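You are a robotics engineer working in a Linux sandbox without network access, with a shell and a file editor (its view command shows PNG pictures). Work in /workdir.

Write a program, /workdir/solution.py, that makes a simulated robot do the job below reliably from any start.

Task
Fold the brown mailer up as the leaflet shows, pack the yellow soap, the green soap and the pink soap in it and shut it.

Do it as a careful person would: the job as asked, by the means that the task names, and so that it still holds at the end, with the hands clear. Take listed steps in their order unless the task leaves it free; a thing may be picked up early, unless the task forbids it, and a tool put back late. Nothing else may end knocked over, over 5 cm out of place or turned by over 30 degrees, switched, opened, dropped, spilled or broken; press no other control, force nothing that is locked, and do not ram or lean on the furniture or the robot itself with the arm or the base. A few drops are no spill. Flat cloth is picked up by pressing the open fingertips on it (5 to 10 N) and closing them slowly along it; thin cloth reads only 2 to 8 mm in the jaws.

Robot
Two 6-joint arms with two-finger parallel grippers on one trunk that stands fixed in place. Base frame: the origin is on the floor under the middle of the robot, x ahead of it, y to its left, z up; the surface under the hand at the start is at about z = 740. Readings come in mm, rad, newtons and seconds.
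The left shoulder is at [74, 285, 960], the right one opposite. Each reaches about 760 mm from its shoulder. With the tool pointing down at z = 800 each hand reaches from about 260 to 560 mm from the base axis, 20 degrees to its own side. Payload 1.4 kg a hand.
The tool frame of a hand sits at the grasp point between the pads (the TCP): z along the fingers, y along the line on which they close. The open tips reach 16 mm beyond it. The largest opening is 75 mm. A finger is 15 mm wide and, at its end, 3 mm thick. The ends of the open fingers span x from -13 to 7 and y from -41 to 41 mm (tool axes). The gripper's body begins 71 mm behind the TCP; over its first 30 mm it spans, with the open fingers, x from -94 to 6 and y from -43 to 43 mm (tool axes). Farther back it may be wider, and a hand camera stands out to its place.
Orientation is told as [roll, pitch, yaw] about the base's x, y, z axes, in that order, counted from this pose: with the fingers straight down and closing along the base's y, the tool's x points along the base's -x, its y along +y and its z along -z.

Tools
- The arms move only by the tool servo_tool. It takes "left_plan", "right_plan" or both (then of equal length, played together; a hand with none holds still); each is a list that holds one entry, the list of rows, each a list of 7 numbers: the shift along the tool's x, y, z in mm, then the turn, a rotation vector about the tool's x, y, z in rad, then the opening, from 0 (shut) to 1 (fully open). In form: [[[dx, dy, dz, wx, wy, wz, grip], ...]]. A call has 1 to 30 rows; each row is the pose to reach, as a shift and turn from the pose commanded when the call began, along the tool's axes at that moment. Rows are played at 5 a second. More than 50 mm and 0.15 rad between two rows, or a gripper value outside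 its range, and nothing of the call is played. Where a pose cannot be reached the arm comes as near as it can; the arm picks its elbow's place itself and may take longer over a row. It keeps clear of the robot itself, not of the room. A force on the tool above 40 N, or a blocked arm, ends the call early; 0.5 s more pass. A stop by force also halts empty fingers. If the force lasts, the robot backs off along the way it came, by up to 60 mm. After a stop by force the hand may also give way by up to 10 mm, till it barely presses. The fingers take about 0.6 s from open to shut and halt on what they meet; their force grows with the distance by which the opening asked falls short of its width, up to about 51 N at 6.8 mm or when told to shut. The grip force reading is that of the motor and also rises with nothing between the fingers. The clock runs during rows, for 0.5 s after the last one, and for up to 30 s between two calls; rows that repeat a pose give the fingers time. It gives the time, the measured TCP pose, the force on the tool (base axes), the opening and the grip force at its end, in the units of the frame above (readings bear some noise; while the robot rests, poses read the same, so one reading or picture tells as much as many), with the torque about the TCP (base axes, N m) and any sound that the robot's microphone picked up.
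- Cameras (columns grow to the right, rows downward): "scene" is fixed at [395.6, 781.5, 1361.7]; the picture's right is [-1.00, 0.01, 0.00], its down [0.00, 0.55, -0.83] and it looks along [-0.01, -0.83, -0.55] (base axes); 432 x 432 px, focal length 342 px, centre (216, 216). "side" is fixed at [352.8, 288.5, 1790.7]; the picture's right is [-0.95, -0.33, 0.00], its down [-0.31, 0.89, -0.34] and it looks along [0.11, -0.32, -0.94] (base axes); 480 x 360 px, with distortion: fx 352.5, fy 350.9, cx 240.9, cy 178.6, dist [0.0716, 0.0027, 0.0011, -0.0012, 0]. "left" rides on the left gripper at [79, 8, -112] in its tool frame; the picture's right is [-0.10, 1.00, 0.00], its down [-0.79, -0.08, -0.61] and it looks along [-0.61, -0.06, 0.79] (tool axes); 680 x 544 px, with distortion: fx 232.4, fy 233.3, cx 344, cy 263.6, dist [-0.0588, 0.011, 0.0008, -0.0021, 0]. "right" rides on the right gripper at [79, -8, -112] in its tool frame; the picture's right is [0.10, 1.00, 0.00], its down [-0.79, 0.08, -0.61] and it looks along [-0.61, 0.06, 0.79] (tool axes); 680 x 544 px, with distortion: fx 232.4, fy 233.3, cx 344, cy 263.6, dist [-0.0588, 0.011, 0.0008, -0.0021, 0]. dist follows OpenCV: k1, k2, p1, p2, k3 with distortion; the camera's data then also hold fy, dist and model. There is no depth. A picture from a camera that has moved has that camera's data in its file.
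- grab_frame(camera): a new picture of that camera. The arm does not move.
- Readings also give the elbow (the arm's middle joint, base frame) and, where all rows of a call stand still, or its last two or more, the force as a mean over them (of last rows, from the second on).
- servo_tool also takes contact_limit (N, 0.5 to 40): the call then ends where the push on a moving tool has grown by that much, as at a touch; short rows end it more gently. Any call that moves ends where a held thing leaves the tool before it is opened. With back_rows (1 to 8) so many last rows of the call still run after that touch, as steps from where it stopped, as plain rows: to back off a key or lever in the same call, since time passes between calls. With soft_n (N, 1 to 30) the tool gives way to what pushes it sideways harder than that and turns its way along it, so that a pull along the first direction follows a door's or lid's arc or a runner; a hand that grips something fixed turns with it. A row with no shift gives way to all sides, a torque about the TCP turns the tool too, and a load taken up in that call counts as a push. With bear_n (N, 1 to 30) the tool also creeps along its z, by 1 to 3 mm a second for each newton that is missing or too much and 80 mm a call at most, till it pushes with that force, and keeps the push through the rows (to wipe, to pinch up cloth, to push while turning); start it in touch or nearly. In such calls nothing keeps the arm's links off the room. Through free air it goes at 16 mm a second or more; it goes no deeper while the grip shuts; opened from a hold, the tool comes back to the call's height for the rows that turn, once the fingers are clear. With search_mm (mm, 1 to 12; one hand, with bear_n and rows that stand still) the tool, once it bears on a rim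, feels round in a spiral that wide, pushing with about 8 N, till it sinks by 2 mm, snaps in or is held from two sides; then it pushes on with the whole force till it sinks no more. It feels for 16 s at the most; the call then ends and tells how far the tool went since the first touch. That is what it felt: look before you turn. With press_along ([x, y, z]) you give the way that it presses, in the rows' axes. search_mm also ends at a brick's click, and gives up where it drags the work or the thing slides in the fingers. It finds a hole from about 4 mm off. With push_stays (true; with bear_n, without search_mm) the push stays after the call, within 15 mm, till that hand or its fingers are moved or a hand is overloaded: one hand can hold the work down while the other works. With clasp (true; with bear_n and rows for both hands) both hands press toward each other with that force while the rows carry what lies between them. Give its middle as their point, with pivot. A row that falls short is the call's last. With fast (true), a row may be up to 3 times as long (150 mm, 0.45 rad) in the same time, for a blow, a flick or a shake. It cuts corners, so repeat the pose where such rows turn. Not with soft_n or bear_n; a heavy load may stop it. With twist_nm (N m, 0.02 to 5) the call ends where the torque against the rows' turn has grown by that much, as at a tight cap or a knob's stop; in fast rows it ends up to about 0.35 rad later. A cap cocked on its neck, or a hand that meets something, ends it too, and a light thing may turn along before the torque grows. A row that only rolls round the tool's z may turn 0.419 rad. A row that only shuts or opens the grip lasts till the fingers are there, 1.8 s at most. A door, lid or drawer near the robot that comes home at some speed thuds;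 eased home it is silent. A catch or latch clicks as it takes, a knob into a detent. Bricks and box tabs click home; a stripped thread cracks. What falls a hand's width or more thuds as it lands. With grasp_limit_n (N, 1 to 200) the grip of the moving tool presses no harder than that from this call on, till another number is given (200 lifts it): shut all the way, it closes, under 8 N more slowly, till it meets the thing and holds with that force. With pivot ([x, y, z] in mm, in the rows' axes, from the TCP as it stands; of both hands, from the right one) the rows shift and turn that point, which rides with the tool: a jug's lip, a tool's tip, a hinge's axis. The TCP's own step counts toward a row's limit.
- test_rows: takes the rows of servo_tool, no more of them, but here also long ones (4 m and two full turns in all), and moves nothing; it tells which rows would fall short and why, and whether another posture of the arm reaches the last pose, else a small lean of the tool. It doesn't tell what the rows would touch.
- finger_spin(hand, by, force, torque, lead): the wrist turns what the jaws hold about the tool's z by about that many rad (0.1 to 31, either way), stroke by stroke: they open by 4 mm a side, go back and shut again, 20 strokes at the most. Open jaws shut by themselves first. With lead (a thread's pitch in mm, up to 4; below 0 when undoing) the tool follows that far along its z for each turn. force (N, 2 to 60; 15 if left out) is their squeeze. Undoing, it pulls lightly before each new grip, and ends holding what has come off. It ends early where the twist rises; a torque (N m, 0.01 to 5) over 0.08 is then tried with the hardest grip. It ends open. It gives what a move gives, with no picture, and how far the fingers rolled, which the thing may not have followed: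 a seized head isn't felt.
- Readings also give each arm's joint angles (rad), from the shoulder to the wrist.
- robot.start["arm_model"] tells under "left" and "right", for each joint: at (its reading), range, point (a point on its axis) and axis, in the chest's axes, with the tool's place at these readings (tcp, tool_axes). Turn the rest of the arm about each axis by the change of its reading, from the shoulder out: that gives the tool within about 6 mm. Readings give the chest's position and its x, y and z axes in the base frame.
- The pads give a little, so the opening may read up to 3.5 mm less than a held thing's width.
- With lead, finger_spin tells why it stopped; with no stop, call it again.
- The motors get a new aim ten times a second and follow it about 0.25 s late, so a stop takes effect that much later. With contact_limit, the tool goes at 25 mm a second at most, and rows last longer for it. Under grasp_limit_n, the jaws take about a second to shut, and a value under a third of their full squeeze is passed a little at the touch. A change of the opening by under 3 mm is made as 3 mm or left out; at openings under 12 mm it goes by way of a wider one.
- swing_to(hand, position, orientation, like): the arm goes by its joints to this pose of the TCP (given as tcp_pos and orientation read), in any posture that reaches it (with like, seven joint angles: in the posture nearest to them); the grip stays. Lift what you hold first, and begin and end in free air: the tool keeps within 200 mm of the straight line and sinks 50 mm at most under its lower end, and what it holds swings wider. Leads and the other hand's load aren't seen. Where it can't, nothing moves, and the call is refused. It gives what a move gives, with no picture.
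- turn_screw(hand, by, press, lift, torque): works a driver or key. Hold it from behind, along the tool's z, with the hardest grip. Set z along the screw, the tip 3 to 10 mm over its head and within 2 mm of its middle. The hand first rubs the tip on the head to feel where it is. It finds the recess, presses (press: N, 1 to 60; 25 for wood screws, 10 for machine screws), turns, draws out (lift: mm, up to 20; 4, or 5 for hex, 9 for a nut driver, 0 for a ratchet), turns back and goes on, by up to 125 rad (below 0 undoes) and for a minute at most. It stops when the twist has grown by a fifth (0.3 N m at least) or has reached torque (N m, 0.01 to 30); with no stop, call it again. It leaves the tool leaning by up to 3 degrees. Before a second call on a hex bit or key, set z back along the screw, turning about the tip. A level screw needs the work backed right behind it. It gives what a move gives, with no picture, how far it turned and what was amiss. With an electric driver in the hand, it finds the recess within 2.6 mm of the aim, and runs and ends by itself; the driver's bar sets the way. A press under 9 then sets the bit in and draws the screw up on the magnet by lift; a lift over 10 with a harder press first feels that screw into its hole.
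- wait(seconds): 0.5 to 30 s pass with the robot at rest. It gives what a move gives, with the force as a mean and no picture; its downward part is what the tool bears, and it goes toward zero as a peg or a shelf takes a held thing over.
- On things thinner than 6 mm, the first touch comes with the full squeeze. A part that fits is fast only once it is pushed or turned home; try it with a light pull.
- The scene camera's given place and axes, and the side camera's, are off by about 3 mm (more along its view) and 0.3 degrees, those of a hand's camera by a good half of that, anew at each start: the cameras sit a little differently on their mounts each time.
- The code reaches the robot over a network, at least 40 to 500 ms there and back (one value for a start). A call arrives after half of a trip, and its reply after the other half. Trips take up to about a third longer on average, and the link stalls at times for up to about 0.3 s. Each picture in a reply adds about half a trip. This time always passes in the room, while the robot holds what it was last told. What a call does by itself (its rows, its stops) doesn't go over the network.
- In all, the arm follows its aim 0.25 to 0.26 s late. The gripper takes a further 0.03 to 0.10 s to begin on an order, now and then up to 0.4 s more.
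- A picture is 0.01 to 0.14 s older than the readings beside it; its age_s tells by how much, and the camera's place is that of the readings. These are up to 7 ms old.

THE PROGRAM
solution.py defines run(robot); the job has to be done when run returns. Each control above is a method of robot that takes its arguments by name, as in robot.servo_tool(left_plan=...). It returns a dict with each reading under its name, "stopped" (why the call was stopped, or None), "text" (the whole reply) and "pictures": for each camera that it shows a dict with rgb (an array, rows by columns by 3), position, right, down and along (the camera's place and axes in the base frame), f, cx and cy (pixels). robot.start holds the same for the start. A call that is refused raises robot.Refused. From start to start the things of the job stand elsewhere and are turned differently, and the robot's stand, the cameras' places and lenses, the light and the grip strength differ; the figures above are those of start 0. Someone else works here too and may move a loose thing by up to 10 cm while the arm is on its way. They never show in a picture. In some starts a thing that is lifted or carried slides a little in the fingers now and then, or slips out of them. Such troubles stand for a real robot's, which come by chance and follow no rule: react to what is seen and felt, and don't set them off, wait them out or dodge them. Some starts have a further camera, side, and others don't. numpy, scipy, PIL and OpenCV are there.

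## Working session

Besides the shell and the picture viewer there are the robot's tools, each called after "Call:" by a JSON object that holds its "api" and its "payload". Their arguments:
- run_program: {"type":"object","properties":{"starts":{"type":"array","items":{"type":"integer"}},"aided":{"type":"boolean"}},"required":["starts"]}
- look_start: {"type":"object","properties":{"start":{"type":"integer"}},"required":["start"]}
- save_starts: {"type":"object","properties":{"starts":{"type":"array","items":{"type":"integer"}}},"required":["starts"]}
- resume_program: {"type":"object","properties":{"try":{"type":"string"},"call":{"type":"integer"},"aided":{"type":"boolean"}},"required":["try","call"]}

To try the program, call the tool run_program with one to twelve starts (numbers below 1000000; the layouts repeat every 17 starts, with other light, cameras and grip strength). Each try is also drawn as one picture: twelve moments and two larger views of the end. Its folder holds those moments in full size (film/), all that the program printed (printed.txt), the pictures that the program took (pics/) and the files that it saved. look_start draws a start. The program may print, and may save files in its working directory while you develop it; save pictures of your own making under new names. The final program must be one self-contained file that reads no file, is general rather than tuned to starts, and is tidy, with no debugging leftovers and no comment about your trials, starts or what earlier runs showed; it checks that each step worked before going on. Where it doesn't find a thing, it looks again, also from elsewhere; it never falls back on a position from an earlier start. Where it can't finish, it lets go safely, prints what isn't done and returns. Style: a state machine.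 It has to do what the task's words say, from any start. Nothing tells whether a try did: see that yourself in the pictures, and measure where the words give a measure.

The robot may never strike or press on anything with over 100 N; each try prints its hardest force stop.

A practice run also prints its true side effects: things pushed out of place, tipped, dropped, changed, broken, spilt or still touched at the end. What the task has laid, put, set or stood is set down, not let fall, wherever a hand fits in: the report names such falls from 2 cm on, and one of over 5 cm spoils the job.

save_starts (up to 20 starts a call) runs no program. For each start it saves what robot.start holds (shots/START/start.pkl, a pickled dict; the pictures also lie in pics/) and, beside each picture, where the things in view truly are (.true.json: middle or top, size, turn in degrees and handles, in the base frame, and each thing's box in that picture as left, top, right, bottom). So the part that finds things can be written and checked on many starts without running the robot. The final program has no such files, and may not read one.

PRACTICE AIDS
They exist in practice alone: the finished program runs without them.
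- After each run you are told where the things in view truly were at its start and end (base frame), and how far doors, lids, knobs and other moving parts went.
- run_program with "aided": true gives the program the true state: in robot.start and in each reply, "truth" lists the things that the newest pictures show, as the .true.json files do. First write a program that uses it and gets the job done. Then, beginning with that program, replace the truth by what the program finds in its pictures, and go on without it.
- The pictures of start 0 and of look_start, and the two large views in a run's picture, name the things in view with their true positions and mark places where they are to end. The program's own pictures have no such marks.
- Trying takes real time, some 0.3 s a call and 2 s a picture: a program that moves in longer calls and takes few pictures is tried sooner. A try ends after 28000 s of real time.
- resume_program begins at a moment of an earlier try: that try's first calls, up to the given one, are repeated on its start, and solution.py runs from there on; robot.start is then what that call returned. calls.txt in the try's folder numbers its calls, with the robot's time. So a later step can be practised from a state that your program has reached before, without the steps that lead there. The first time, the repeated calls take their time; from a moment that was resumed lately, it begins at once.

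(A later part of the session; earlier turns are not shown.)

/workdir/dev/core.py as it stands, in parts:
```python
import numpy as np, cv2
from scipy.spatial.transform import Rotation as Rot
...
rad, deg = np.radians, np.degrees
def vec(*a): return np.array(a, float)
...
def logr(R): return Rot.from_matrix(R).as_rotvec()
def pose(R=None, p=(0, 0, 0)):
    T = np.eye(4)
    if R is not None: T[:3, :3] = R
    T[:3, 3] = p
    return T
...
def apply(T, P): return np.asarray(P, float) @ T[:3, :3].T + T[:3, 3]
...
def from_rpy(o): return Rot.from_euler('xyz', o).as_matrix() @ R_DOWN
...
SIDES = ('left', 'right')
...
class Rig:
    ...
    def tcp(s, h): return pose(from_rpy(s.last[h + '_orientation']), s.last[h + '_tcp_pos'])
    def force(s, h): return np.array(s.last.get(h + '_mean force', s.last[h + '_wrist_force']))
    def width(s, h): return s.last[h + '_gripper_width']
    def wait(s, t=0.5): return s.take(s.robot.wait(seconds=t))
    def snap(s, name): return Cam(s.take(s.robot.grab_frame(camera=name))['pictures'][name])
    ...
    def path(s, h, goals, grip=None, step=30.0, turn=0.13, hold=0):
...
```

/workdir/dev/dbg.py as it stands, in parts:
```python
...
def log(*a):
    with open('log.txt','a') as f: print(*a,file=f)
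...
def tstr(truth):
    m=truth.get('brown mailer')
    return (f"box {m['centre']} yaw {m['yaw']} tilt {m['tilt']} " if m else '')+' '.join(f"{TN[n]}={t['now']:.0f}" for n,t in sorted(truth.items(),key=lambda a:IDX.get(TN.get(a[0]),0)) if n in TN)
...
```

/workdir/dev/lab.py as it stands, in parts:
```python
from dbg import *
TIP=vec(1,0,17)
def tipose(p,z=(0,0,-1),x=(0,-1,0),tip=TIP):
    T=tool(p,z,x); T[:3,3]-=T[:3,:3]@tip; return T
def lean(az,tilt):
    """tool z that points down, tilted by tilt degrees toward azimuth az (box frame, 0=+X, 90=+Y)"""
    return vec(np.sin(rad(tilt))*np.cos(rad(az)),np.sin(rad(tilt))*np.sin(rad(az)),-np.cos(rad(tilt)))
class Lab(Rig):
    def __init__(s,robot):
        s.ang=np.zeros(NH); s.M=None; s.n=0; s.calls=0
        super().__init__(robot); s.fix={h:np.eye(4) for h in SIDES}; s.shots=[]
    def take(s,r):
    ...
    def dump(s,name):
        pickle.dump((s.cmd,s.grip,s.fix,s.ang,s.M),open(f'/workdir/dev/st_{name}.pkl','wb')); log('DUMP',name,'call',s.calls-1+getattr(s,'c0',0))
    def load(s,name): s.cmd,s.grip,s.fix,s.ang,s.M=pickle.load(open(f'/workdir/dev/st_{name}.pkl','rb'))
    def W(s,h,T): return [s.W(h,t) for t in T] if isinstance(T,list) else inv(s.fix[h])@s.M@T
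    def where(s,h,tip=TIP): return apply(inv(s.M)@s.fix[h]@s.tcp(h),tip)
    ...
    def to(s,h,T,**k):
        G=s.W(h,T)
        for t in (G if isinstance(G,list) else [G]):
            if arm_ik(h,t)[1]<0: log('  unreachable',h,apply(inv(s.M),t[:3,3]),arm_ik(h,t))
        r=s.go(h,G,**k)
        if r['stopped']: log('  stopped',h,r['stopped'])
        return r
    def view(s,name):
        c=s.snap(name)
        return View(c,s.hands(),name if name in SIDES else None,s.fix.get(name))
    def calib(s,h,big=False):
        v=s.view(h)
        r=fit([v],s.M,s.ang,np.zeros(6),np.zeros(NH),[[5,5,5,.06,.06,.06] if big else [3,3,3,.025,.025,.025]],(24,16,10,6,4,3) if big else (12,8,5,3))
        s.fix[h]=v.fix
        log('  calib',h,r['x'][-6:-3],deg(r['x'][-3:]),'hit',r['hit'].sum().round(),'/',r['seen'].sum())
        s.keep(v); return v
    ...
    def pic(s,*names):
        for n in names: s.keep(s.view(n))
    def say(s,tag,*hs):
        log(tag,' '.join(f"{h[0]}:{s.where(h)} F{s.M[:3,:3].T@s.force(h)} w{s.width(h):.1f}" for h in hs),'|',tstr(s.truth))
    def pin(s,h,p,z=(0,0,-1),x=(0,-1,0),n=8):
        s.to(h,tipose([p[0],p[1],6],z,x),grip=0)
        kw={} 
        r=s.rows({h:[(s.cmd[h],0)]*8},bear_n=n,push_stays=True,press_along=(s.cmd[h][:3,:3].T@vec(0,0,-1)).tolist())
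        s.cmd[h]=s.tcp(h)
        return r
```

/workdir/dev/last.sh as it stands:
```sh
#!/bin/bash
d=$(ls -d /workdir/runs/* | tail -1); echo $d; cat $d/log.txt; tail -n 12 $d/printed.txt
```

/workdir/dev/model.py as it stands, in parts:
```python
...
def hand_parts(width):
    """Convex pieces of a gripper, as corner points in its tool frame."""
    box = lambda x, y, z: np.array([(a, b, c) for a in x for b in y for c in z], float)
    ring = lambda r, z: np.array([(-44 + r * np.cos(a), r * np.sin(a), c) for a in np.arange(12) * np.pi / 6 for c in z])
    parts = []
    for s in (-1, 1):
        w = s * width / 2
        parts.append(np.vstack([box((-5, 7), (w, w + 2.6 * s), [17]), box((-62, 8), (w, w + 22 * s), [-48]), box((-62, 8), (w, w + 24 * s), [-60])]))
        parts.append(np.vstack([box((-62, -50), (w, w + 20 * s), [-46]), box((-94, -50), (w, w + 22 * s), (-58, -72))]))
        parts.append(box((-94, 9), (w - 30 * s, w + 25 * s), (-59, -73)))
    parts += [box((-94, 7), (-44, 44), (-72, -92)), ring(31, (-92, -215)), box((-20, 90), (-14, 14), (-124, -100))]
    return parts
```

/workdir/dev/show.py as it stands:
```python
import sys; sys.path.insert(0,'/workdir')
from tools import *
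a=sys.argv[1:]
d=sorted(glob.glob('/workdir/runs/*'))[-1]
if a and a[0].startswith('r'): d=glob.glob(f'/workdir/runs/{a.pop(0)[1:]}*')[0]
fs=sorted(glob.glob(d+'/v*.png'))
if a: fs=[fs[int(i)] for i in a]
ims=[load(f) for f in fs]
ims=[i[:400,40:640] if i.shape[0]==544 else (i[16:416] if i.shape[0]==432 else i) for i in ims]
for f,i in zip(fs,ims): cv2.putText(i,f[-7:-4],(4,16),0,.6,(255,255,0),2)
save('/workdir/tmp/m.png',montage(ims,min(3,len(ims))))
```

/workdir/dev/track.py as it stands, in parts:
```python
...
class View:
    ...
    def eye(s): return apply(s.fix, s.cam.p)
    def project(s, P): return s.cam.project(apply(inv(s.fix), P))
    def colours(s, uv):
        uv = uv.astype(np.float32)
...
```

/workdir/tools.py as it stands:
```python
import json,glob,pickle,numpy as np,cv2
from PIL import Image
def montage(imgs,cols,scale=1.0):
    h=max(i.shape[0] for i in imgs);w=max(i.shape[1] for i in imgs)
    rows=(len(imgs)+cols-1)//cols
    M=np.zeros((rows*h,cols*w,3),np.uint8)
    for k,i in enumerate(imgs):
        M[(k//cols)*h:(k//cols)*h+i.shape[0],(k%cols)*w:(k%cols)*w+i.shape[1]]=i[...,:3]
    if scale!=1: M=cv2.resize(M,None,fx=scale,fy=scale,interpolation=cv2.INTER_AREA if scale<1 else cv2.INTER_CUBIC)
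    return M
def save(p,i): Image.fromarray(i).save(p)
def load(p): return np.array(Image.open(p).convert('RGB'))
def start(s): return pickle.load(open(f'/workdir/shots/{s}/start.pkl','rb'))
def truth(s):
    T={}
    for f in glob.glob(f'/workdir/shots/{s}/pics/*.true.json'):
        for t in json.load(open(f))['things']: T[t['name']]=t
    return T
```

Call:
{"api": "run_program", "payload": {"starts": [0], "aided": true}}

```text
start 0: the program ran to its end; ended at 51 s after 75 calls; force stops 0; side effects: none; picture: runs/007_start0/film.png
truly, at the start (base frame, mm): brown mailer middle [371.0, -9.0, 741.0], turned -105.0 degrees; yellow soap middle [337.0, 270.0, 748.0], turned -115.0 degrees; brown mailer inside top [375.0, -10.0, 743.0], turned -105.0 degrees; green soap middle [333.0, -352.0, 748.0], turned -125.0 degrees; pink soap middle [510.0, -338.0, 748.0], turned -106.0 degrees; brown mailer right inner wall middle [320.0, -201.0, 741.0], turned to -0.0 degrees (shut 90.0, open 0.0); brown mailer right wall top middle [329.0, -168.0, 741.0], turned to -0.0 degrees (shut 90.0, open 0.0); brown mailer right outer wall middle [338.0, -134.0, 741.0], turned to -0.0 degrees (shut 90.0, open 0.0); brown mailer right back ear middle [420.0, -143.0, 741.0], turned to 0.0 degrees (shut 90.0, open 0.0); brown mailer front wall middle [291.0, 12.0, 741.0], turned to 0.0 degrees (shut 90.0, open 0.0); brown mailer right front ear middle [262.0, -102.0, 741.0], turned to -0.0 degrees (shut 90.0, open 0.0); brown mailer left front ear middle [322.0, 126.0, 741.0], turned to -0.0 degrees (shut 90.0, open 0.0); brown mailer right lid wing middle [502.0, -157.0, 741.0], turned to 0.0 degrees (shut 90.0, open 0.0); brown mailer left outer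 wall middle [404.0, 117.0, 741.0], turned to -0.0 degrees (shut 90.0, open 0.0); brown mailer back wall middle [452.0, -30.0, 741.0], turned to -0.0 degrees (shut 90.0, open 0.0); brown mailer left wall top middle [413.0, 151.0, 741.0], turned to -0.0 degrees (shut 90.0, open 0.0)
truly, at the end (base frame, mm): brown mailer middle [371.0, -9.0, 741.0], turned -105.0 degrees; yellow soap middle [337.0, 270.0, 748.0], turned -115.0 degrees; brown mailer inside top [375.0, -10.0, 743.0], turned -105.0 degrees; green soap middle [333.0, -352.0, 748.0], turned -125.0 degrees; pink soap middle [510.0, -338.0, 748.0], turned -106.0 degrees; brown mailer right outer wall middle [338.0, -134.0, 742.0], turned to 0.0 degrees (shut 90.0, open 0.0); brown mailer right back ear middle [420.0, -143.0, 742.0], turned to 0.0 degrees (shut 90.0, open 0.0); brown mailer back wall middle [452.0, -30.0, 742.0], turned to 0.0 degrees (shut 90.0, open 0.0); brown mailer right wall top middle [329.0, -168.0, 742.0], turned to -0.0 degrees (shut 90.0, open 0.0); brown mailer right front ear middle [262.0, -102.0, 742.0], turned to 0.0 degrees (shut 90.0, open 0.0); brown mailer front wall middle [291.0, 12.0, 741.0], turned to -0.0 degrees (shut 90.0, open 0.0); brown mailer right inner wall middle [320.0, -201.0, 742.0], turned to -0.0 degrees (shut 90.0, open 0.0); brown mailer right lid wing middle [502.0, -157.0, 742.0], turned to 0.0 degrees (shut 90.0, open 0.0); brown mailer lid middle [530.0, -51.0, 742.0], turned to -0.0 degrees (shut 90.0, open 0.0); brown mailer left back ear middle [480.0, 84.0, 742.0], turned to -0.0 degrees (shut 90.0, open 0.0); brown mailer left outer wall middle [404.0, 117.0, 741.0], turned to -0.0 degrees (shut 90.0, open 0.0)
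truly, parts that move: brown mailer right inner wall turns from 90 (shut) to 0 (open) degrees: -0 at the start, -0 to -0 on the way, -0 at the end; brown mailer right wall top turns from 90 (shut) to 0 (open) degrees: -0 at the start, -0 to -0 on the way, -0 at the end; brown mailer right outer wall turns from 90 (shut) to 0 (open) degrees: -0 at the start, -0 to -0 on the way, 0 at the end; brown mailer right back ear turns from 90 (shut) to 0 (open) degrees: 0 at the start, 0 to 0 on the way, 0 at the end; brown mailer front wall turns from 90 (shut) to 0 (open) degrees: 0 at the start, 0 to 0 on the way, -0 at the end; brown mailer right front ear turns from 90 (shut) to 0 (open) degrees: -0 at the start, -0 to -0 on the way, 0 at the end; brown mailer left front ear turns from 90 (shut) to 0 (open) degrees: -0 at the start, -0 to -0 on the way, -0 at the end; brown mailer right lid wing turns from 90 (shut) to 0 (open) degrees: 0 at the start, 0 to 0 on the way, 0 at the end
```

```bash
cd /workdir/dev; ./last.sh | tr -s ' '
```

```text
/workdir/runs/007_start0
 calib right [-2.87 -0.19 4.12] [-1.4 -0.33 -1.11] hit 327.0 / 355.0
 calib right [ 0.03 1.38 -0.14] [-0.06 0.22 0.06] hit 348.0 / 383.0
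8 cmd [60. 20. 8.] read [60.65 19.41 9.54] vis [60.47 19.48 9.3 ] rot [-0.39 0.32 -0.57] [-0.05 0.07 -0.03] F [-0.82 1.13 0.4 ] [371. -9.]
6 cmd [60. 20. 6.] read [60.94 19.17 6.94] vis [61.02 19.07 6.43] rot [-0.27 0.04 -0.52] [-0.02 0.08 -0.07] F [-1.64 0.7 -0.1 ] [371. -9.]
4 cmd [60. 20. 4.] read [60.09 19.65 6.02] vis [60.08 19.76 5.93] rot [-0.14 -0.18 -0.46] [ 0.01 0.03 -0.1 ] F [ 1.1 -0.64 1.7 ] [371. -9.]
2 cmd [60. 20. 2.] read [60.35 19.83 4.62] vis [60.19 20. 4.87] rot [-0.02 -0.23 -0.57] [ 0.04 -0. -0.06] F [ 0.03 -0.51 4.4 ] [371. -9.]
0 cmd [60. 20. -0.] read [60.51 19.65 4.13] vis [60.19 19.93 4.84] rot [-0.03 -0.18 -0.57] [ 0.07 -0.04 -0.07] F [0.5 0.45 7.6 ] [371. -9.]
-2 cmd [60. 20. -2.] read [60.15 19.01 3.91] vis [60.03 19.78 4.85] rot [ 0.03 -0.06 -0.46] [ 0.12 -0.03 -0.16] F [ 3.11 -1.96 10.9 ] [371. -9.]
-4 cmd [60. 20. -4.] read [60.04 18.69 3.41] vis [60.13 19.86 4.85] rot [ 0.01 0.23 -0.34] [ 0.16 -0.05 -0.22] F [ 2.97 -1.79 13.5 ] [371. -9.]
-6 cmd [60. 20. -6.] read [59.73 18.61 3.21] vis [59.89 20.15 4.93] rot [ 0.13 0.23 -0.23] [ 0.18 -0.07 -0.27] F [ 2.49 -0.78 15.1 ] [371. -9.]
-10 cmd [ 60. 20. -10.] read [60.15 18.28 2.22] vis [60.2 20.36 4.55] rot [ 0.11 0.63 -0.23] [ 0.28 -0.11 -0.3 ] F [ 1.67 0.34 23.6 ] [371. -9.]
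wait cmd [ 60. 20. -10.] read [60.18 18.16 2.22] vis [60.3 20.33 4.49] rot [ 0.1 0.75 -0.23] [ 0.29 -0.11 -0.31] F [ 1.62 0.67 22.88] [371. -9.]
wait cmd [ 60. 20. -10.] read [60.05 18.12 2.22] vis [60.17 20.35 4.54] rot [ 0.22 0.75 -0.23] [ 0.28 -0.09 -0.31] F [ 1.48 0.73 23.07] [371. -9.]
-4 cmd [60. 20. -4.] read [59.61 18.47 3.31] vis [59.84 19.93 4.51] rot [ 0.28 0.58 -0.29] [ 0.25 0.01 -0.3 ] F [-2.21 2.83 15.7 ] [371. -9.]
0 cmd [60. 20. -0.] read [59.46 18.81 4.21] vis [60.48 20.4 4.96] rot [ 0.41 0.36 -0.23] [ 0.17 0.08 -0.33] F [-2.28 3.11 9.3 ] [371. -9.]
4 cmd [60. 20. 4.] read [58.84 18.69 5.19] vis [59.79 19.89 4.94] rot [ 0.41 0.25 -0.23] [ 0.14 0.15 -0.31] F [-0.94 1.2 2.5 ] [371. -9.]
8 cmd [60. 20. 8.] read [59.37 19.03 5.6 ] vis [60.16 20.02 4.74] rot [ 0.41 0.25 -0.23] [ 0.11 0.16 -0.28] F [-3.09 3.42 -1.2 ] [371. -9.]
12 cmd [60. 20. 12.] read [59.2 19.87 9.1 ] vis [60.18 21.27 7.83] rot [ 0.31 0.01 -0.23] [ 0.13 0.1 -0.31] F [-0.74 0.84 -3.4 ] [371. -9.]
62 cmd [62. 20. 12.] read [61.2 19.63 10.45] vis [61.44 19.8 9.41] rot [ 0.25 0.07 -0.34] [ 0.09 0.16 -0.14] F [-3.51 2.68 -2. ] [371. -9.]
64 cmd [64. 20. 12.] read [63.33 18.66 10.6 ] vis [63.13 18.46 9.45] rot [ 0.13 0.23 -0.46] [ 0.07 0.13 -0.01] F [-3.56 2.46 -1.2 ] [371. -9.]
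66 cmd [66. 20. 12.] read [66.36 17.87 9.97] vis [66.3 17.32 8.89] rot [-0. 0.57 -0.46] [ 0.04 0.22 -0. ] F [-4.22 3.01 -2.3 ] [371. -9.]
68 cmd [68. 20. 12.] read [68.71 17.2 10.52] vis [68.95 16.66 9.4 ] rot [-0.12 0.62 -0.46] [ 0.02 0.21 -0.01] F [-3.7 3.77 -1.4 ] [371. -9.]
66 cmd [66. 20. 12.] read [67.32 17.63 10.99] vis [68.08 17.18 10.04] rot [ 0. 0.46 -0.34] [ 0.04 0.21 -0.08] F [ 0.9 -1.42 -1.6 ] [371. -9.]
64 cmd [64. 20. 12.] read [64.07 18.69 12.11] vis [65.18 19.93 11.52] rot [ 0.25 0.07 -0.17] [ 0.11 0.13 -0.28] F [ 2.27 -2.29 0.4 ] [371. -9.]
62 cmd [62. 20. 12.] read [61.43 20.71 13.16] vis [62.48 22.39 12.96] rot [ 0.44 -0.27 -0.06] [ 0.16 0.06 -0.31] F [ 3.24 -2.03 1.2 ] [371. -9.]
60 cmd [60. 20. 12.] read [58.67 21.31 13.1 ] vis [59.5 22.95 12.98] rot [ 0.56 -0.43 0.17] [ 0.2 0.04 -0.3 ] F [ 3.12 -3.51 1.1 ] [371. -9.]
w cmd [60. 20. 12.] read [58.67 21.31 13.1 ] vis [59.51 22.93 12.95] rot [ 0.56 -0.43 0.17] [ 0.19 0.04 -0.29] F [ 3.36 -2.9 0.97] [371. -9.]
22 cmd [60. 22. 12.] read [58.74 22.25 13.21] vis [58.95 23.2 13.02] rot [ 0.56 -0.43 0.06] [ 0.19 0.01 -0.18] F [ 3.71 -3.04 1.3 ] [371. -9.]
24 cmd [60. 24. 12.] read [58.44 23.83 13.41] vis [58.33 24.07 13.45] rot [ 0.56 -0.43 -0.06] [ 0.17 0.03 -0.04] F [ 3.51 -3.82 0.3 ] [371. -9.]
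26 cmd [60. 26. 12.] read [57.91 26.07 12.62] vis [57.21 25.94 12.38] rot [ 0.56 -0.44 -0.29] [ 0.16 0.05 -0.01] F [ 2.7 -3.52 0.7 ] [371. -9.]
28 cmd [60. 28. 12.] read [57.74 28.7 13.74] vis [57.09 28.56 13.7 ] rot [ 0.56 -0.44 -0.34] [ 0.16 0.05 -0.04] F [ 2.32 -3.62 1. ] [371. -9.]
26 cmd [60. 26. 12.] read [58.48 26.37 12.84] vis [58.51 26.86 12.59] rot [ 0.44 -0.27 -0.29] [ 0.12 0.11 -0.16] F [-1.25 0.8 0.4 ] [371. -9.]
24 cmd [60. 24. 12.] read [59.45 24.03 11.95] vis [60.52 25.4 11.18] rot [ 0.25 0.07 -0.12] [ 0.08 0.16 -0.29] F [-1.87 1.57 -1. ] [371. -9.]
22 cmd [60. 22. 12.] read [61.04 20.19 10.46] vis [62.61 21.47 9.4 ] rot [0. 0.46 0.06] [ 0.03 0.22 -0.28] F [-3.14 3.61 -1.6 ] [371. -9.]
20 cmd [60. 20. 12.] read [61.63 17.93 11.05] vis [63.33 18.94 9.95] rot [-0.12 0.57 0.23] [-0. 0.23 -0.25] F [-3.58 3.7 -1.7 ] [371. -9.]
w cmd [60. 20. 12.] read [61.35 18.08 10.95] vis [62.92 18.99 9.92] rot [-0. 0.51 0.29] [ 0.01 0.21 -0.25] F [-2.93 3.11 -1.49] [371. -9.]
```

```bash
cd /workdir/dev && cat > t2.py <<'EOF'
import sys; sys.path.insert(0,'..')
from tools import *; from dbg import *
ims=[]
for h in SIDES:
  st=[]
  for s in range(17):
    d=start(s); c=Cam(d['pictures'][h]); T=pose(from_rpy(d[h+'_orientation']),d[h+'_tcp_pos'])
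    if s<5: print(h,apply(inv(T),c.p),c.f,c.c,d[h+'_gripper_width'],c.rgb.shape)
    y,z=np.meshgrid(np.arange(-70,70,.15),np.arange(26,-50,-.15))
    uv=c.project(apply(T,np.stack([0*y+7,y,z],-1))).astype(np.float32)
    im=cv2.remap(c.rgb,uv[...,0],uv[...,1],cv2.INTER_CUBIC); st.append(im)
  for im in (np.median(st,0),st[0]):
    im=(255*(im/255.)**.6).astype(np.uint8)
    for k in range(-70,70,10): im[::3,int((k+70)/.15)]=(255,0,0)
    for k in range(20,-50,-10): im[int((26-k)/.15),::3]=(255,0,0)
    ims.append(im)
save('../tmp/m.png',montage(ims,2))
EOF
python3 t2.py
```

```text
left [  78.9    8.9 -113.3] [232.4 233.3] [344.  263.6] 74.9 (544, 680, 3)
left [  79.7    7.3 -113.1] [232.4 233.3] [344.  263.6] 75.0 (544, 680, 3)
left [  78.1    8.6 -113.2] [232.4 233.3] [344.  263.6] 75.0 (544, 680, 3)
left [  80.     7.3 -112.9] [232.4 233.3] [344.  263.6] 74.9 (544, 680, 3)
left [  79.9    7.1 -113. ] [232.4 233.3] [344.  263.6] 74.9 (544, 680, 3)
right [  79.4   -7.9 -111.9] [232.4 233.3] [344.  263.6] 74.9 (544, 680, 3)
right [  78.6   -7.8 -111.7] [232.4 233.3] [344.  263.6] 75.0 (544, 680, 3)
right [  79.4   -7.8 -111.6] [232.4 233.3] [344.  263.6] 75.0 (544, 680, 3)
right [  78.8   -7.9 -111.9] [232.4 233.3] [344.  263.6] 74.9 (544, 680, 3)
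right [  78.3   -7.5 -112. ] [232.4 233.3] [344.  263.6] 74.9 (544, 680, 3)
```

View /workdir/tmp/m.png

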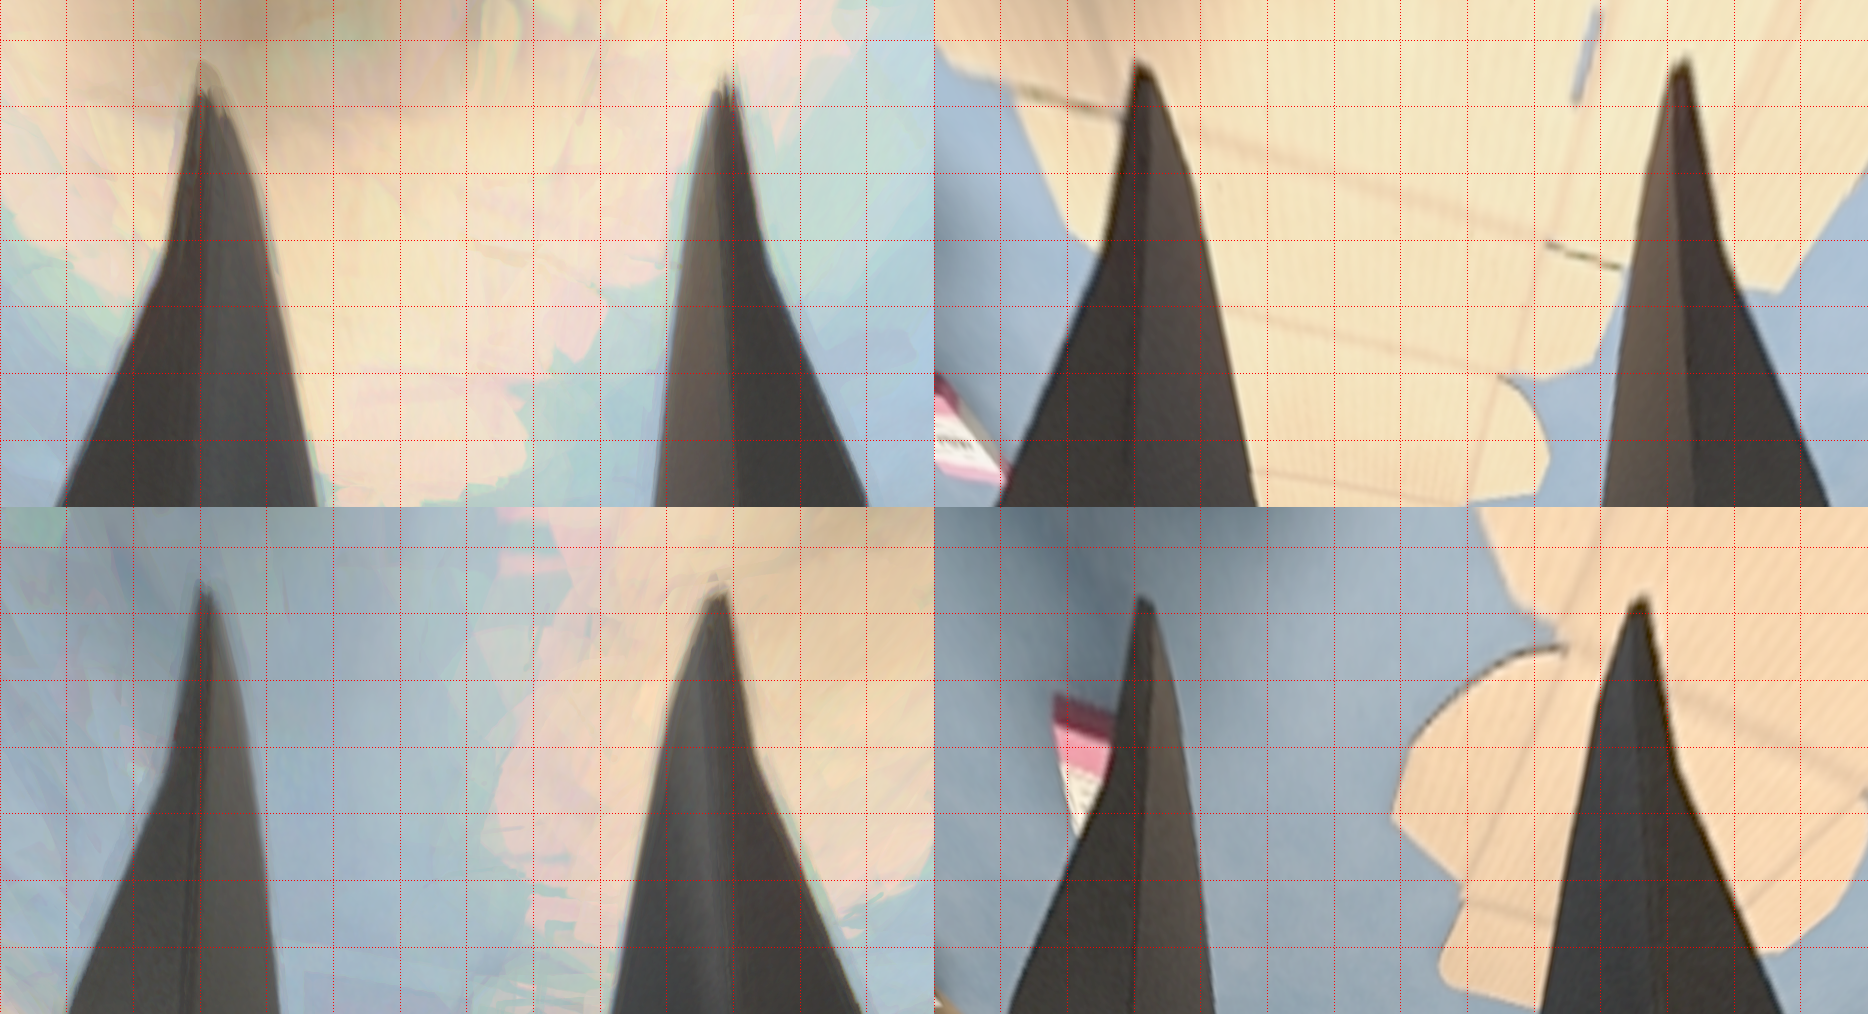

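```bash
cd /workdir/dev && cat > t2.py <<'EOF'
import sys; sys.path.insert(0,'..')
from tools import *; from dbg import *
np.set_printoptions(precision=2)
for h in SIDES:
  ims=[];C=[];R=[]
  for s in range(17):
    d=start(s); c=Cam(d['pictures'][h]); T=pose(from_rpy(d[h+'_orientation']),d[h+'_tcp_pos'])
    m=(c.rgb[...,:].astype(float).sum(2)<190)
    o=[]
    for x0,x1 in ((265,300),(388,420)):
        sub=m[215:260,x0:x1]; ys=np.nonzero(sub.any(1))[0]
        if len(ys): y=ys[0]; o+=[y+215,np.nonzero(sub[y+3])[0].mean()+x0]
    C.append(apply(inv(T),c.p)); R.append(T[:3,:3].T@c.R)
    print(h,s,C[-1],deg(logr(R[-1]@R[0].T)),np.array(o))
  print(np.mean(C,0)); print(np.mean(R,0).round(4).tolist())
EOF
python3 t2.py
```

```text
left 0 [  78.94    8.88 -113.28] [0. 0. 0.] [215.  275.5 223.  409.5]
left 1 [  79.7     7.28 -113.11] [-0.05  0.19 -0.04] [236.  283.  226.  407.5]
left 2 [  78.11    8.57 -113.23] [ 0.02 -0.08  0.01] [217.  295.5 227.  408.5]
left 3 [  79.99    7.3  -112.85] [ 0.06 -0.09  0.01] [235.  279.5 224.  406.5]
left 4 [  79.92    7.11 -113.  ] [-0.04  0.11  0.03] [215.  290.  226.  404.5]
left 5 [  78.35    7.56 -112.9 ] [-0.08 -0.02  0.05] [240.  274.5 229.  402. ]
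left 6 [  80.17    7.58 -113.24] [ 0.01  0.09 -0.06] [215.  294.  228.  407.5]
left 7 [  80.34    7.8  -112.75] [-0.06  0.03  0.01] [215. 394.]
left 8 [  78.22    6.49 -112.87] [-0.04  0.1   0.05] [236.  281.  226.  405.5]
left 9 [  78.66    8.61 -113.1 ] [-0.01  0.07  0.1 ] [237.  282.  227.  407.5]
left 10 [  78.66    8.96 -113.03] [-0.03  0.03  0.04] [240.  281.5 230.  407. ]
left 11 [  79.29    9.35 -113.08] [-0.06  0.13 -0.01] [238.  281.5 228.  403.5]
left 12 [  79.88    8.37 -112.94] [-0.02  0.04 -0.03] [237.  280.5 226.  406.5]
left 13 [  80.03    8.36 -113.04] [-0.04 -0.02  0.14] [236.  280.  226.  405.5]
left 14 [  79.58    8.33 -112.99] [-0.03  0.02 -0.06] [235.  280.  224.  406.5]
left 15 [  79.28    6.96 -112.78] [-0.02 -0.01  0.05] [238.  280.5 228.  406. ]
left 16 [  78.05    6.86 -113.12] [-0.02  0.13  0.03] [237. 280. 226. 406.]
[  79.24    7.9  -113.02]
[[-0.0975, -0.7869, -0.6093], [0.9952, -0.077, -0.0597], [0.0, -0.6122, 0.7907]]
right 0 [  79.42   -7.9  -111.86] [0. 0. 0.] [215.   270.83 239.   403.  ]
right 1 [  78.56   -7.8  -111.67] [-0.04  0.14 -0.09] [227.  278.5 238.  406.5]
right 2 [  79.44   -7.84 -111.56] [-0.09 -0.01 -0.04] [228.  279.5 239.  403.5]
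right 3 [  78.8    -7.88 -111.93] [-0.02  0.08  0.07] [226.  280.5 238.  407.5]
right 4 [  78.3    -7.54 -111.97] [-0.02  0.13 -0.02] [229. 281. 240. 407.]
right 5 [  79.49   -7.48 -111.81] [-0.06  0.11  0.07] [228.  278.5 239.  405. ]
right 6 [  78.49   -8.06 -111.83] [-0.08  0.08 -0.07] [215.  268.  237.  405.5]
right 7 [  78.65   -8.17 -111.72] [-0.07  0.04  0.06] [215.  nan 238. 405.]
right 8 [  79.03   -7.22 -111.85] [0.01 0.09 0.02] [228.  280.5 240.  405. ]
right 9 [  79.22   -8.14 -111.9 ] [-0.04  0.16  0.03] [227.  283.5 238.  409. ]
right 10 [  78.97   -7.99 -111.84] [-0.08  0.08  0.07] [224. 279. 236. 406.]
right 11 [  79.22   -8.34 -112.09] [-0.09  0.19 -0.1 ] [215.  266.5 237.  404. ]
right 12 [  78.48   -8.43 -112.09] [-0.05  0.19 -0.04] [225.  280.5 236.  407.5]
right 13 [  78.75   -8.02 -111.77] [-0.08  0.06  0.15] [225.  278.  235.  402.8]
right 14 [  78.74   -8.2  -112.16] [-0.1   0.19  0.04] [229.  282.  241.  405.5]
right 15 [  78.58   -7.38 -112.07] [0.05 0.03 0.06] [226. 278. 236. 406.]
right 16 [  78.99   -7.22 -111.99] [-0.1   0.15  0.06] [226. 279. 237. 404.]
[  78.89   -7.86 -111.89]
[[0.0978, -0.787, -0.6091], [0.9952, 0.0772, 0.06], [-0.0002, -0.6121, 0.7908]]/workdir/dev/t2.py:12: RuntimeWarning: Mean of empty slice.
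  if len(ys): y=ys[0]; o+=[y+215,np.nonzero(sub[y+3])[0].mean()+x0]
numpy/_core/_methods.py:144: RuntimeWarning: invalid value encountered in scalar divide
  ret = ret.dtype.type(ret / rcount)
```

```bash
cd /workdir/dev && cat > t2.py <<'EOF'
import sys; sys.path.insert(0,'..')
from tools import *; from dbg import *
np.set_printoptions(precision=2)
def nominal(h):
    s=1 if h=='left' else -1
    U,_,V=np.linalg.svd(np.array([[-0.0977*s,-0.787,-0.6092],[0.9952,-0.0771*s,-0.0598*s],[0,-0.6122,0.7907]]))
    return pose(U@V,(79,8*s,-112))
zo=np.arange(12,-45,-4.); yo=np.interp(-zo,[-12,0,9,15,24.5,37,49],[3,5,6.8,8.5,12.5,17.5,22.5])
zi=np.arange(10,-22,-4.); xi=-5-.84*(16-zi); tipz=16.5
def templ(yo,xi,tipz):
    P=[];D=[];Tg=[]
    for s in (-1,1):
        for z,y,dy in zip(zo,yo,np.gradient(yo,zo)): P.append((5.5,s*(37.5+y),z)); D.append((0,s,0)); Tg.append((0,s*dy,1))
        for z,x in zip(zi,xi): P.append((x,s*37.5,z)); D.append((-1,0,0)); Tg.append((.84,0,1))
        P.append((5,s*38.6,tipz)); D.append((0,0,1)); Tg.append((0,1,0))
    return map(np.array,(P,D,Tg))
pics=[(h,Cam(start(s)['pictures'][h])) for s in range(17) for h in SIDES]
for it in range(5):
    P,D,Tg=templ(yo,xi,tipz); res=[];X=[]
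    for h,c in pics:
        N=nominal(h); c.R=N[:3,:3]; x=np.zeros(3); img=c.rgb.astype(np.float32).sum(2)
        for reach in (6,3,2):
            c.p=N[:3,3]+x; uv=c.project(P); t=c.project(P+Tg*.5)-uv; n=np.c_[t[:,1],-t[:,0]]; n/=np.linalg.norm(n,axis=1)[:,None]
            dn=((c.project(P+D*.1)-uv)*n).sum(1)*10; n*=np.sign(dn)[:,None]; dn=abs(dn)
            s=np.arange(-reach-2,reach+2.01,.1); L=(uv[:,None]+n[:,None]*s[None,:,None]).astype(np.float32)
            g=gaussian_filter1d(cv2.remap(img,L[...,0],L[...,1],cv2.INTER_LINEAR),7,axis=1,order=1)[:,20:-20]*10
            off=s[20:-20][g.argmax(1)]; w=np.clip(g.max(1)/40,0,1)**2
            J=-np.stack([((c.project(P+.1*a)-uv)*n).sum(1)*10 for a in np.eye(3)],1)
            d=np.zeros(3)
            for k in range(5):
                ww=w/(1+((off-J@d)/.5)**2); d=np.linalg.solve((J*ww[:,None]).T@J+np.eye(3)*.02,J.T@(ww*off)-.02*x)
            x+=d
        res.append(np.where(w>.5,(off-J@d)/dn,np.nan)); X.append(x)
    X=np.array(X); r=np.nanmedian(res,0).reshape(2,-1).mean(0)
    yo=yo+r[:len(zo)]; xi=xi-r[len(zo):-1]; tipz+=r[-1]
    print(X.mean(0),X.std(0),np.nanmedian(np.abs(res)))
print(np.c_[zo,yo].round(2).tolist(),np.c_[zi,xi].round(1).tolist(),tipz); print(X[:6])
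EOF
python3 t2.py 2>/dev/null
```

```text
[-1.38  0.44  0.4 ] [1.49 1.01 1.57] 0.20928675478076875
[-1.27  0.42  0.11] [1.5  1.06 1.61] 0.08395006525123086
[-1.27  0.42  0.11] [1.5  1.06 1.62] 0.08468937417047223
[-1.27  0.42  0.11] [1.5  1.06 1.62] 0.08502096640207639
[-1.27  0.42  0.12] [1.5  1.06 1.62] 0.08444309726825612
[[12.0, 2.88], [8.0, 3.61], [4.0, 4.32], [0.0, 5.05], [-4.0, 5.74], [-8.0, 6.44], [-12.0, 7.32], [-16.0, 8.88], [-20.0, 10.59], [-24.0, 12.26], [-28.0, 13.92], [-32.0, 15.6], [-36.0, 17.28], [-40.0, 18.98], [-44.0, 20.66]] [[10.0, -10.5], [6.0, -14.2], [2.0, -17.6], [-2.0, -20.4], [-6.0, -23.0], [-10.0, -25.4], [-14.0, -27.8], [-18.0, -30.7]] 15.481519580827193
[[-4.72 -1.12  2.28]
 [ 1.65  1.02 -2.75]
 [-1.29 -0.48 -1.66]
 [-1.77  1.07  2.01]
 [-0.15 -1.58 -1.05]
 [ 0.44  1.53 -0.49]]
```

```bash
cd /workdir/dev && cat >> track.py <<'EOF'

def nominal_mount(h):
    s = 1 if h == 'left' else -1
    U, _, V = np.linalg.svd(np.array([[-0.0977 * s, -0.787, -0.6092], [0.9952, -0.0771 * s, -0.0598 * s], [0, -0.6122, 0.7907]]))
    return pose(U @ V, (79, 8 * s, -112))

def find_mount(h, cam, width):
    """Where the hand camera sits on its gripper, from the outline of the open fingers; and the share of it seen."""
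    zo, zi = np.arange(12, -45, -4.0), np.arange(10, -22, -4.0)
    yo = np.interp(-zo, [-12, 8, 12, 44], [2.88, 6.45, 7.25, 20.66])
    xi = vec(-9.2, -12.9, -16.3, -19.1, -21.7, -24.1, -26.5, -29.4)
    P, D, G = [], [], []
    for s in (-1, 1):
        y = s * width / 2 - 0.2
        for z, t, dt in zip(zo, yo, np.gradient(yo, zo)): P.append((6.8, y + s * t, z)); D.append((0, s, 0)); G.append((0, s * dt, 1))
        for z, x in zip(zi, xi): P.append((x, y, z)); D.append((-1, 0, 0)); G.append((0.8, 0, 1))
        for _ in range(2): P.append((6.3, y + s * 1.1, 15.4)); D.append((0, 0, 1)); G.append((0, 1, 0))
    P, D, G = np.array(P), np.array(D), np.array(G)
    N = nominal_mount(h); cam = cam.placed(N); img = cam.rgb.astype(np.float32).sum(2); x = np.zeros(3)
    for reach in (7, 4, 2):
        cam.p = N[:3, 3] + x
        uv = cam.project(P); t = cam.project(P + 0.5 * G) - uv
        n = np.c_[t[:, 1], -t[:, 0]] / np.linalg.norm(t, axis=1)[:, None]
        n *= np.sign(((cam.project(P + 0.1 * D) - uv) * n).sum(1))[:, None]
        s = np.arange(-reach - 2, reach + 2.01, 0.1)
        L = (uv[:, None] + n[:, None] * s[None, :, None]).astype(np.float32)
        rise = gaussian_filter1d(cv2.remap(img, L[..., 0], L[..., 1], cv2.INTER_LINEAR), 7, axis=1, order=1)[:, 20:-20] * 10
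        off, w = s[20:-20][rise.argmax(1)], np.clip(rise.max(1) / 40, 0, 1) ** 2
        J = -np.stack([((cam.project(P + 0.1 * a) - uv) * n).sum(1) * 10 for a in np.eye(3)], 1)
        d = np.zeros(3)
        for soft in (3, 2, 1, 0.5, 0.5):
            ww = w / (1 + ((off - J @ d) / soft) ** 2)
            d = np.linalg.solve((J * ww[:, None]).T @ J + 0.02 * np.eye(3), J.T @ (ww * off) - 0.02 * x)
        x += d
    return pose(N[:3, :3], N[:3, 3] + x), ww.mean()
EOF
python3 - <<'EOF'
import re
s=open('core.py').read()
s=s.replace("    def project(s, P):\n        Q","    def placed(s, T):\n        c = copy.copy(s); c.R, c.p = T[:3, :3].copy(), T[:3, 3].copy()\n        return c\n    def project(s, P):\n        Q").replace("import numpy as np, cv2","import copy\nimport numpy as np, cv2")
open('core.py','w').write(s)
s=open('model.py').read()
s=s.replace("parts.append(np.vstack([box((-5, 7), (w, w + 2.6 * s), [17]), box((-62, 8), (w, w + 22 * s), [-48]), box((-62, 8), (w, w + 24 * s), [-60])]))",
"""neck = box((-25.5, 6.8), (w, w + 7.2 * s), [-12])
        parts.append(np.vstack([box((-3.5, 6.5), (w, w + 2.2 * s), [16.5]), box((-13, 6.6), (w, w + 4 * s), [6]), neck]))
        parts.append(np.vstack([neck, box((-55, 7), (w, w + 22 * s), [-47]), box((-62, 7), (w, w + 24 * s), [-60])]))""").replace("box((-62, -50), (w, w + 20 * s), [-46])","box((-55, -50), (w, w + 20 * s), [-46])").replace("box((-94, 9), (w - 30 * s","box((-94, 7), (w - 30 * s")
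open('model.py','w').write(s)
s=open('lab.py').read()
s=s.replace("TIP=vec(1,0,17)","TIP=vec(1.5,0,17)")
s=s.replace("s.shots=[]","s.shots=[]; s.mount={h:nominal_mount(h) for h in SIDES}")
s=s.replace("(s.cmd,s.grip,s.fix,s.ang,s.M),open","(s.cmd,s.grip,s.fix,s.ang,s.M,s.mount,s.calls),open").replace("s.cmd,s.grip,s.fix,s.ang,s.M=pickle","s.cmd,s.grip,s.fix,s.ang,s.M,s.mount,s.calls=pickle")
s=s.replace("        c=s.snap(name)\n","        c=s.snap(name)\n        if name in SIDES:\n            if s.width(name)>74 and not getattr(s,'m'+name,0):\n                m,q=find_mount(name,c,s.width(name)); log('  mount',name,m[:3,3],round(q,2))\n                if q>.6: s.mount[name]=m; setattr(s,'m'+name,1)\n            c=c.placed(s.tcp(name)@s.mount[name])\n")
s=s.replace("def load(s,name): s.cmd","def load(s,name): s.mleft=s.mright=1; s.cmd")
open('lab.py','w').write(s)
EOF
cat > exp.py <<'EOF'
from lab import *
def run(robot):
    g=Lab(robot)
    g.to('left',tipose([-20,0,70],x=(-.5,-1,0)),grip=1); g.wait(); g.calib('left',True)
    g.to('right',tipose([150,30,70]),grip=1); g.wait(); g.calib('right',True)
    r=g.pin('left',(-20,0),x=(-.5,-1,0),n=20); g.calib('left'); g.say('pin','left')
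    w=30; z=lean(180,45); low=vec(1.5,-(w/2+1),17)
    P=lambda X,Z: tipose([X,-25,Z],z,tip=low)
    g.to('right',P(238,8),grip=w/75); g.wait(); g.calib('right')
    def rep(tag):
        g.calib('right'); log(tag,g.where('right',low),g.M[:3,:3].T@g.force('right'),tstr(g.truth))
    g.to('right',P(238,-4),step=5); rep('down')
    g.dump('a')
    g.to('right',P(226,-3),step=4); rep('in')
    for a in (2,4,6,10,15,22,30):
        r=132-5
        g.to('right',P(98.3+r*np.cos(rad(a)),r*np.sin(rad(a))),step=4); rep(a)
    g.to('right',P(230,60)); g.wait(); rep('off')
    g.pic('scene')
EOF
```

```text
(no output)
```

Call:
{"api": "run_program", "payload": {"starts": [0], "aided": true}}

```text
start 0: the program ran to its end; ended at 32 s after 34 calls; force stops 0; side effects: order box is still touched; picture: runs/008_start0/film.png
truly, at the start (base frame, mm): brown mailer middle [371.0, -9.0, 741.0], turned -105.0 degrees; yellow soap middle [337.0, 270.0, 748.0], turned -115.0 degrees; brown mailer inside top [375.0, -10.0, 743.0], turned -105.0 degrees; green soap middle [333.0, -352.0, 748.0], turned -125.0 degrees; pink soap middle [510.0, -338.0, 748.0], turned -106.0 degrees; brown mailer right inner wall middle [320.0, -201.0, 741.0], turned to -0.0 degrees (shut 90.0, open 0.0); brown mailer right wall top middle [329.0, -168.0, 741.0], turned to -0.0 degrees (shut 90.0, open 0.0); brown mailer right outer wall middle [338.0, -134.0, 741.0], turned to -0.0 degrees (shut 90.0, open 0.0); brown mailer right back ear middle [420.0, -143.0, 741.0], turned to 0.0 degrees (shut 90.0, open 0.0); brown mailer front wall middle [291.0, 12.0, 741.0], turned to 0.0 degrees (shut 90.0, open 0.0); brown mailer right front ear middle [262.0, -102.0,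 741.0], turned to -0.0 degrees (shut 90.0, open 0.0); brown mailer left front ear middle [322.0, 126.0, 741.0], turned to -0.0 degrees (shut 90.0, open 0.0); brown mailer right lid wing middle [502.0, -157.0, 741.0], turned to 0.0 degrees (shut 90.0, open 0.0); brown mailer left outer wall middle [404.0, 117.0, 741.0], turned to -0.0 degrees (shut 90.0, open 0.0); brown mailer back wall middle [452.0, -30.0, 741.0], turned to -0.0 degrees (shut 90.0, open 0.0); brown mailer left wall top middle [413.0, 151.0, 741.0], turned to -0.0 degrees (shut 90.0, open 0.0)
truly, at the end (base frame, mm): brown mailer middle [372.0, -5.0, 741.0], turned -106.0 degrees; yellow soap middle [337.0, 270.0, 748.0], turned -115.0 degrees; brown mailer inside top [376.0, -6.0, 743.0], turned -106.0 degrees; green soap middle [333.0, -352.0, 748.0], turned -125.0 degrees; pink soap middle [510.0, -338.0, 748.0], turned -106.0 degrees; brown mailer back wall middle [452.0, -28.0, 741.0], turned to 0.0 degrees (shut 90.0, open 0.0); brown mailer front wall middle [292.0, 17.0, 742.0], turned to 0.0 degrees (shut 90.0, open 0.0); brown mailer right inner wall middle [318.0, -197.0, 742.0], turned to 0.0 degrees (shut 90.0, open 0.0); brown mailer right wall top middle [327.0, -164.0, 742.0], turned to 0.0 degrees (shut 90.0, open 0.0); brown mailer left outer wall middle [407.0, 120.0, 742.0], turned to 0.1 degrees (shut 90.0, open 0.0); brown mailer left back ear middle [482.0, 86.0, 742.0], turned to 0.0 degrees (shut 90.0, open 0.0); brown mailer left front ear middle [325.0, 130.0, 742.0], turned to 0.0 degrees (shut 90.0, open 0.0); brown mailer right outer wall middle [337.0, -130.0, 741.0], turned to -0.0 degrees (shut 90.0, open 0.0); brown mailer left wall top middle [416.0, 154.0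, 742.0], turned to -0.0 degrees (shut 90.0, open 0.0); brown mailer right front ear middle [262.0, -96.0, 742.0], turned to 0.0 degrees (shut 90.0, open 0.0); brown mailer right back ear middle [419.0, -140.0, 742.0], turned to 0.0 degrees (shut 90.0, open 0.0)
truly, parts that move: brown mailer right inner wall turns from 90 (shut) to 0 (open) degrees: -0 at the start, -0 to 0.1 on the way, 0 at the end; brown mailer right wall top turns from 90 (shut) to 0 (open) degrees: -0 at the start, -0 to 0.1 on the way, 0 at the end; brown mailer right outer wall turns from 90 (shut) to 0 (open) degrees: -0 at the start, -0 to 0.1 on the way, -0 at the end; brown mailer right back ear turns from 90 (shut) to 0 (open) degrees: 0 at the start, 0 to 0 on the way, 0 at the end; brown mailer front wall turns from 90 (shut) to 0 (open) degrees: 0 at the start, 0 to 0 on the way, 0 at the end; brown mailer right front ear turns from 90 (shut) to 0 (open) degrees: -0 at the start, -0 to -0 on the way, 0 at the end; brown mailer left front ear turns from 90 (shut) to 0 (open) degrees: -0 at the start, -0 to -0 on the way, 0 at the end; brown mailer right lid wing turns from 90 (shut) to 0 (open) degrees: 0 at the start, 0 to 0 on the way, 0 at the end
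```

```bash
cd /workdir/dev; ./last.sh | tr -s ' ' | grep -v calib; python3 show.py 5 7 9 11 12 13
```

```text
/workdir/runs/008_start0
 mount left [ 75.5 6.6 -109.6] 0.84
 mount right [ 81.9 -7.1 -114.7] 0.7
pin l:[-21.8 -0. 1.8] F[ 0.2 0. 15.7] w0.0 | box [371.0, -9.0, 741.0] yaw -105.0 tilt 0 front=0 back=0 fearL=0 bearL=0 outerL=0 topL=-0 fearR=0 bearR=0 outerR=0 topR=-0 innerR=-0
down [238.3 -28. 1. ] [ 7.8 0.2 13. ] box [371.0, -9.0, 741.0] yaw -105.0 tilt 0 front=0 back=0 fearL=0 bearL=0 outerL=0 topL=-0 fearR=0 bearR=0 outerR=0 topR=-0 innerR=-0
DUMP a call 14
in [230.6 -28.3 1. ] [10.3 -0. 13.3] box [372.0, -6.0, 741.0] yaw -105.0 tilt 0 front=0 back=0 fearL=0 bearL=0 outerL=0 topL=-0 fearR=0 bearR=0 outerR=0 topR=0 innerR=0
2 [230.4 -27.7 0.8] [ 6.3 1.2 -0.3] box [372.0, -5.0, 741.0] yaw -106.0 tilt 0 front=0 back=0 fearL=0 bearL=0 outerL=0 topL=-0 fearR=0 bearR=0 outerR=0 topR=0 innerR=0
4 [226.6 -26.1 6.5] [ 0.5 2.2 -2.1] box [372.0, -5.0, 741.0] yaw -106.0 tilt 0 front=0 back=0 fearL=0 bearL=0 outerL=0 topL=-0 fearR=0 bearR=0 outerR=-0 topR=0 innerR=0
6 [226.2 -24.2 10.9] [ 0.2 -0.7 -2. ] box [372.0, -5.0, 741.0] yaw -106.0 tilt 0 front=0 back=-0 fearL=0 bearL=0 outerL=0 topL=-0 fearR=0 bearR=0 outerR=-0 topR=0 innerR=0
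10 [225.4 -23.8 19.5] [ 0.8 -0.5 -2.3] box [372.0, -5.0, 741.0] yaw -106.0 tilt 0 front=0 back=-0 fearL=0 bearL=0 outerL=0 topL=-0 fearR=0 bearR=0 outerR=-0 topR=0 innerR=0
15 [222.1 -23.6 30.4] [ 0.3 -0. -2.1] box [372.0, -5.0, 741.0] yaw -106.0 tilt 0 front=0 back=0 fearL=0 bearL=0 outerL=0 topL=-0 fearR=0 bearR=0 outerR=-0 topR=0 innerR=0
22 [217.5 -23.9 45.7] [-0.7 0.5 -3.3] box [372.0, -5.0, 741.0] yaw -106.0 tilt 0 front=0 back=0 fearL=0 bearL=0 outerL=0 topL=-0 fearR=0 bearR=0 outerR=-0 topR=0 innerR=0
30 [208.7 -24.4 62.1] [ 0.2 1.2 -1.8] box [372.0, -5.0, 741.0] yaw -106.0 tilt 0 front=0 back=0 fearL=0 bearL=0 outerL=0 topL=-0 fearR=0 bearR=0 outerR=-0 topR=0 innerR=0
off [230.4 -22.7 59.3] [-0.7 -1.2 1.4] box [372.0, -5.0, 741.0] yaw -106.0 tilt 0 front=0 back=0 fearL=0 bearL=0 outerL=0 topL=-0 fearR=0 bearR=0 outerR=-0 topR=0 innerR=0
```

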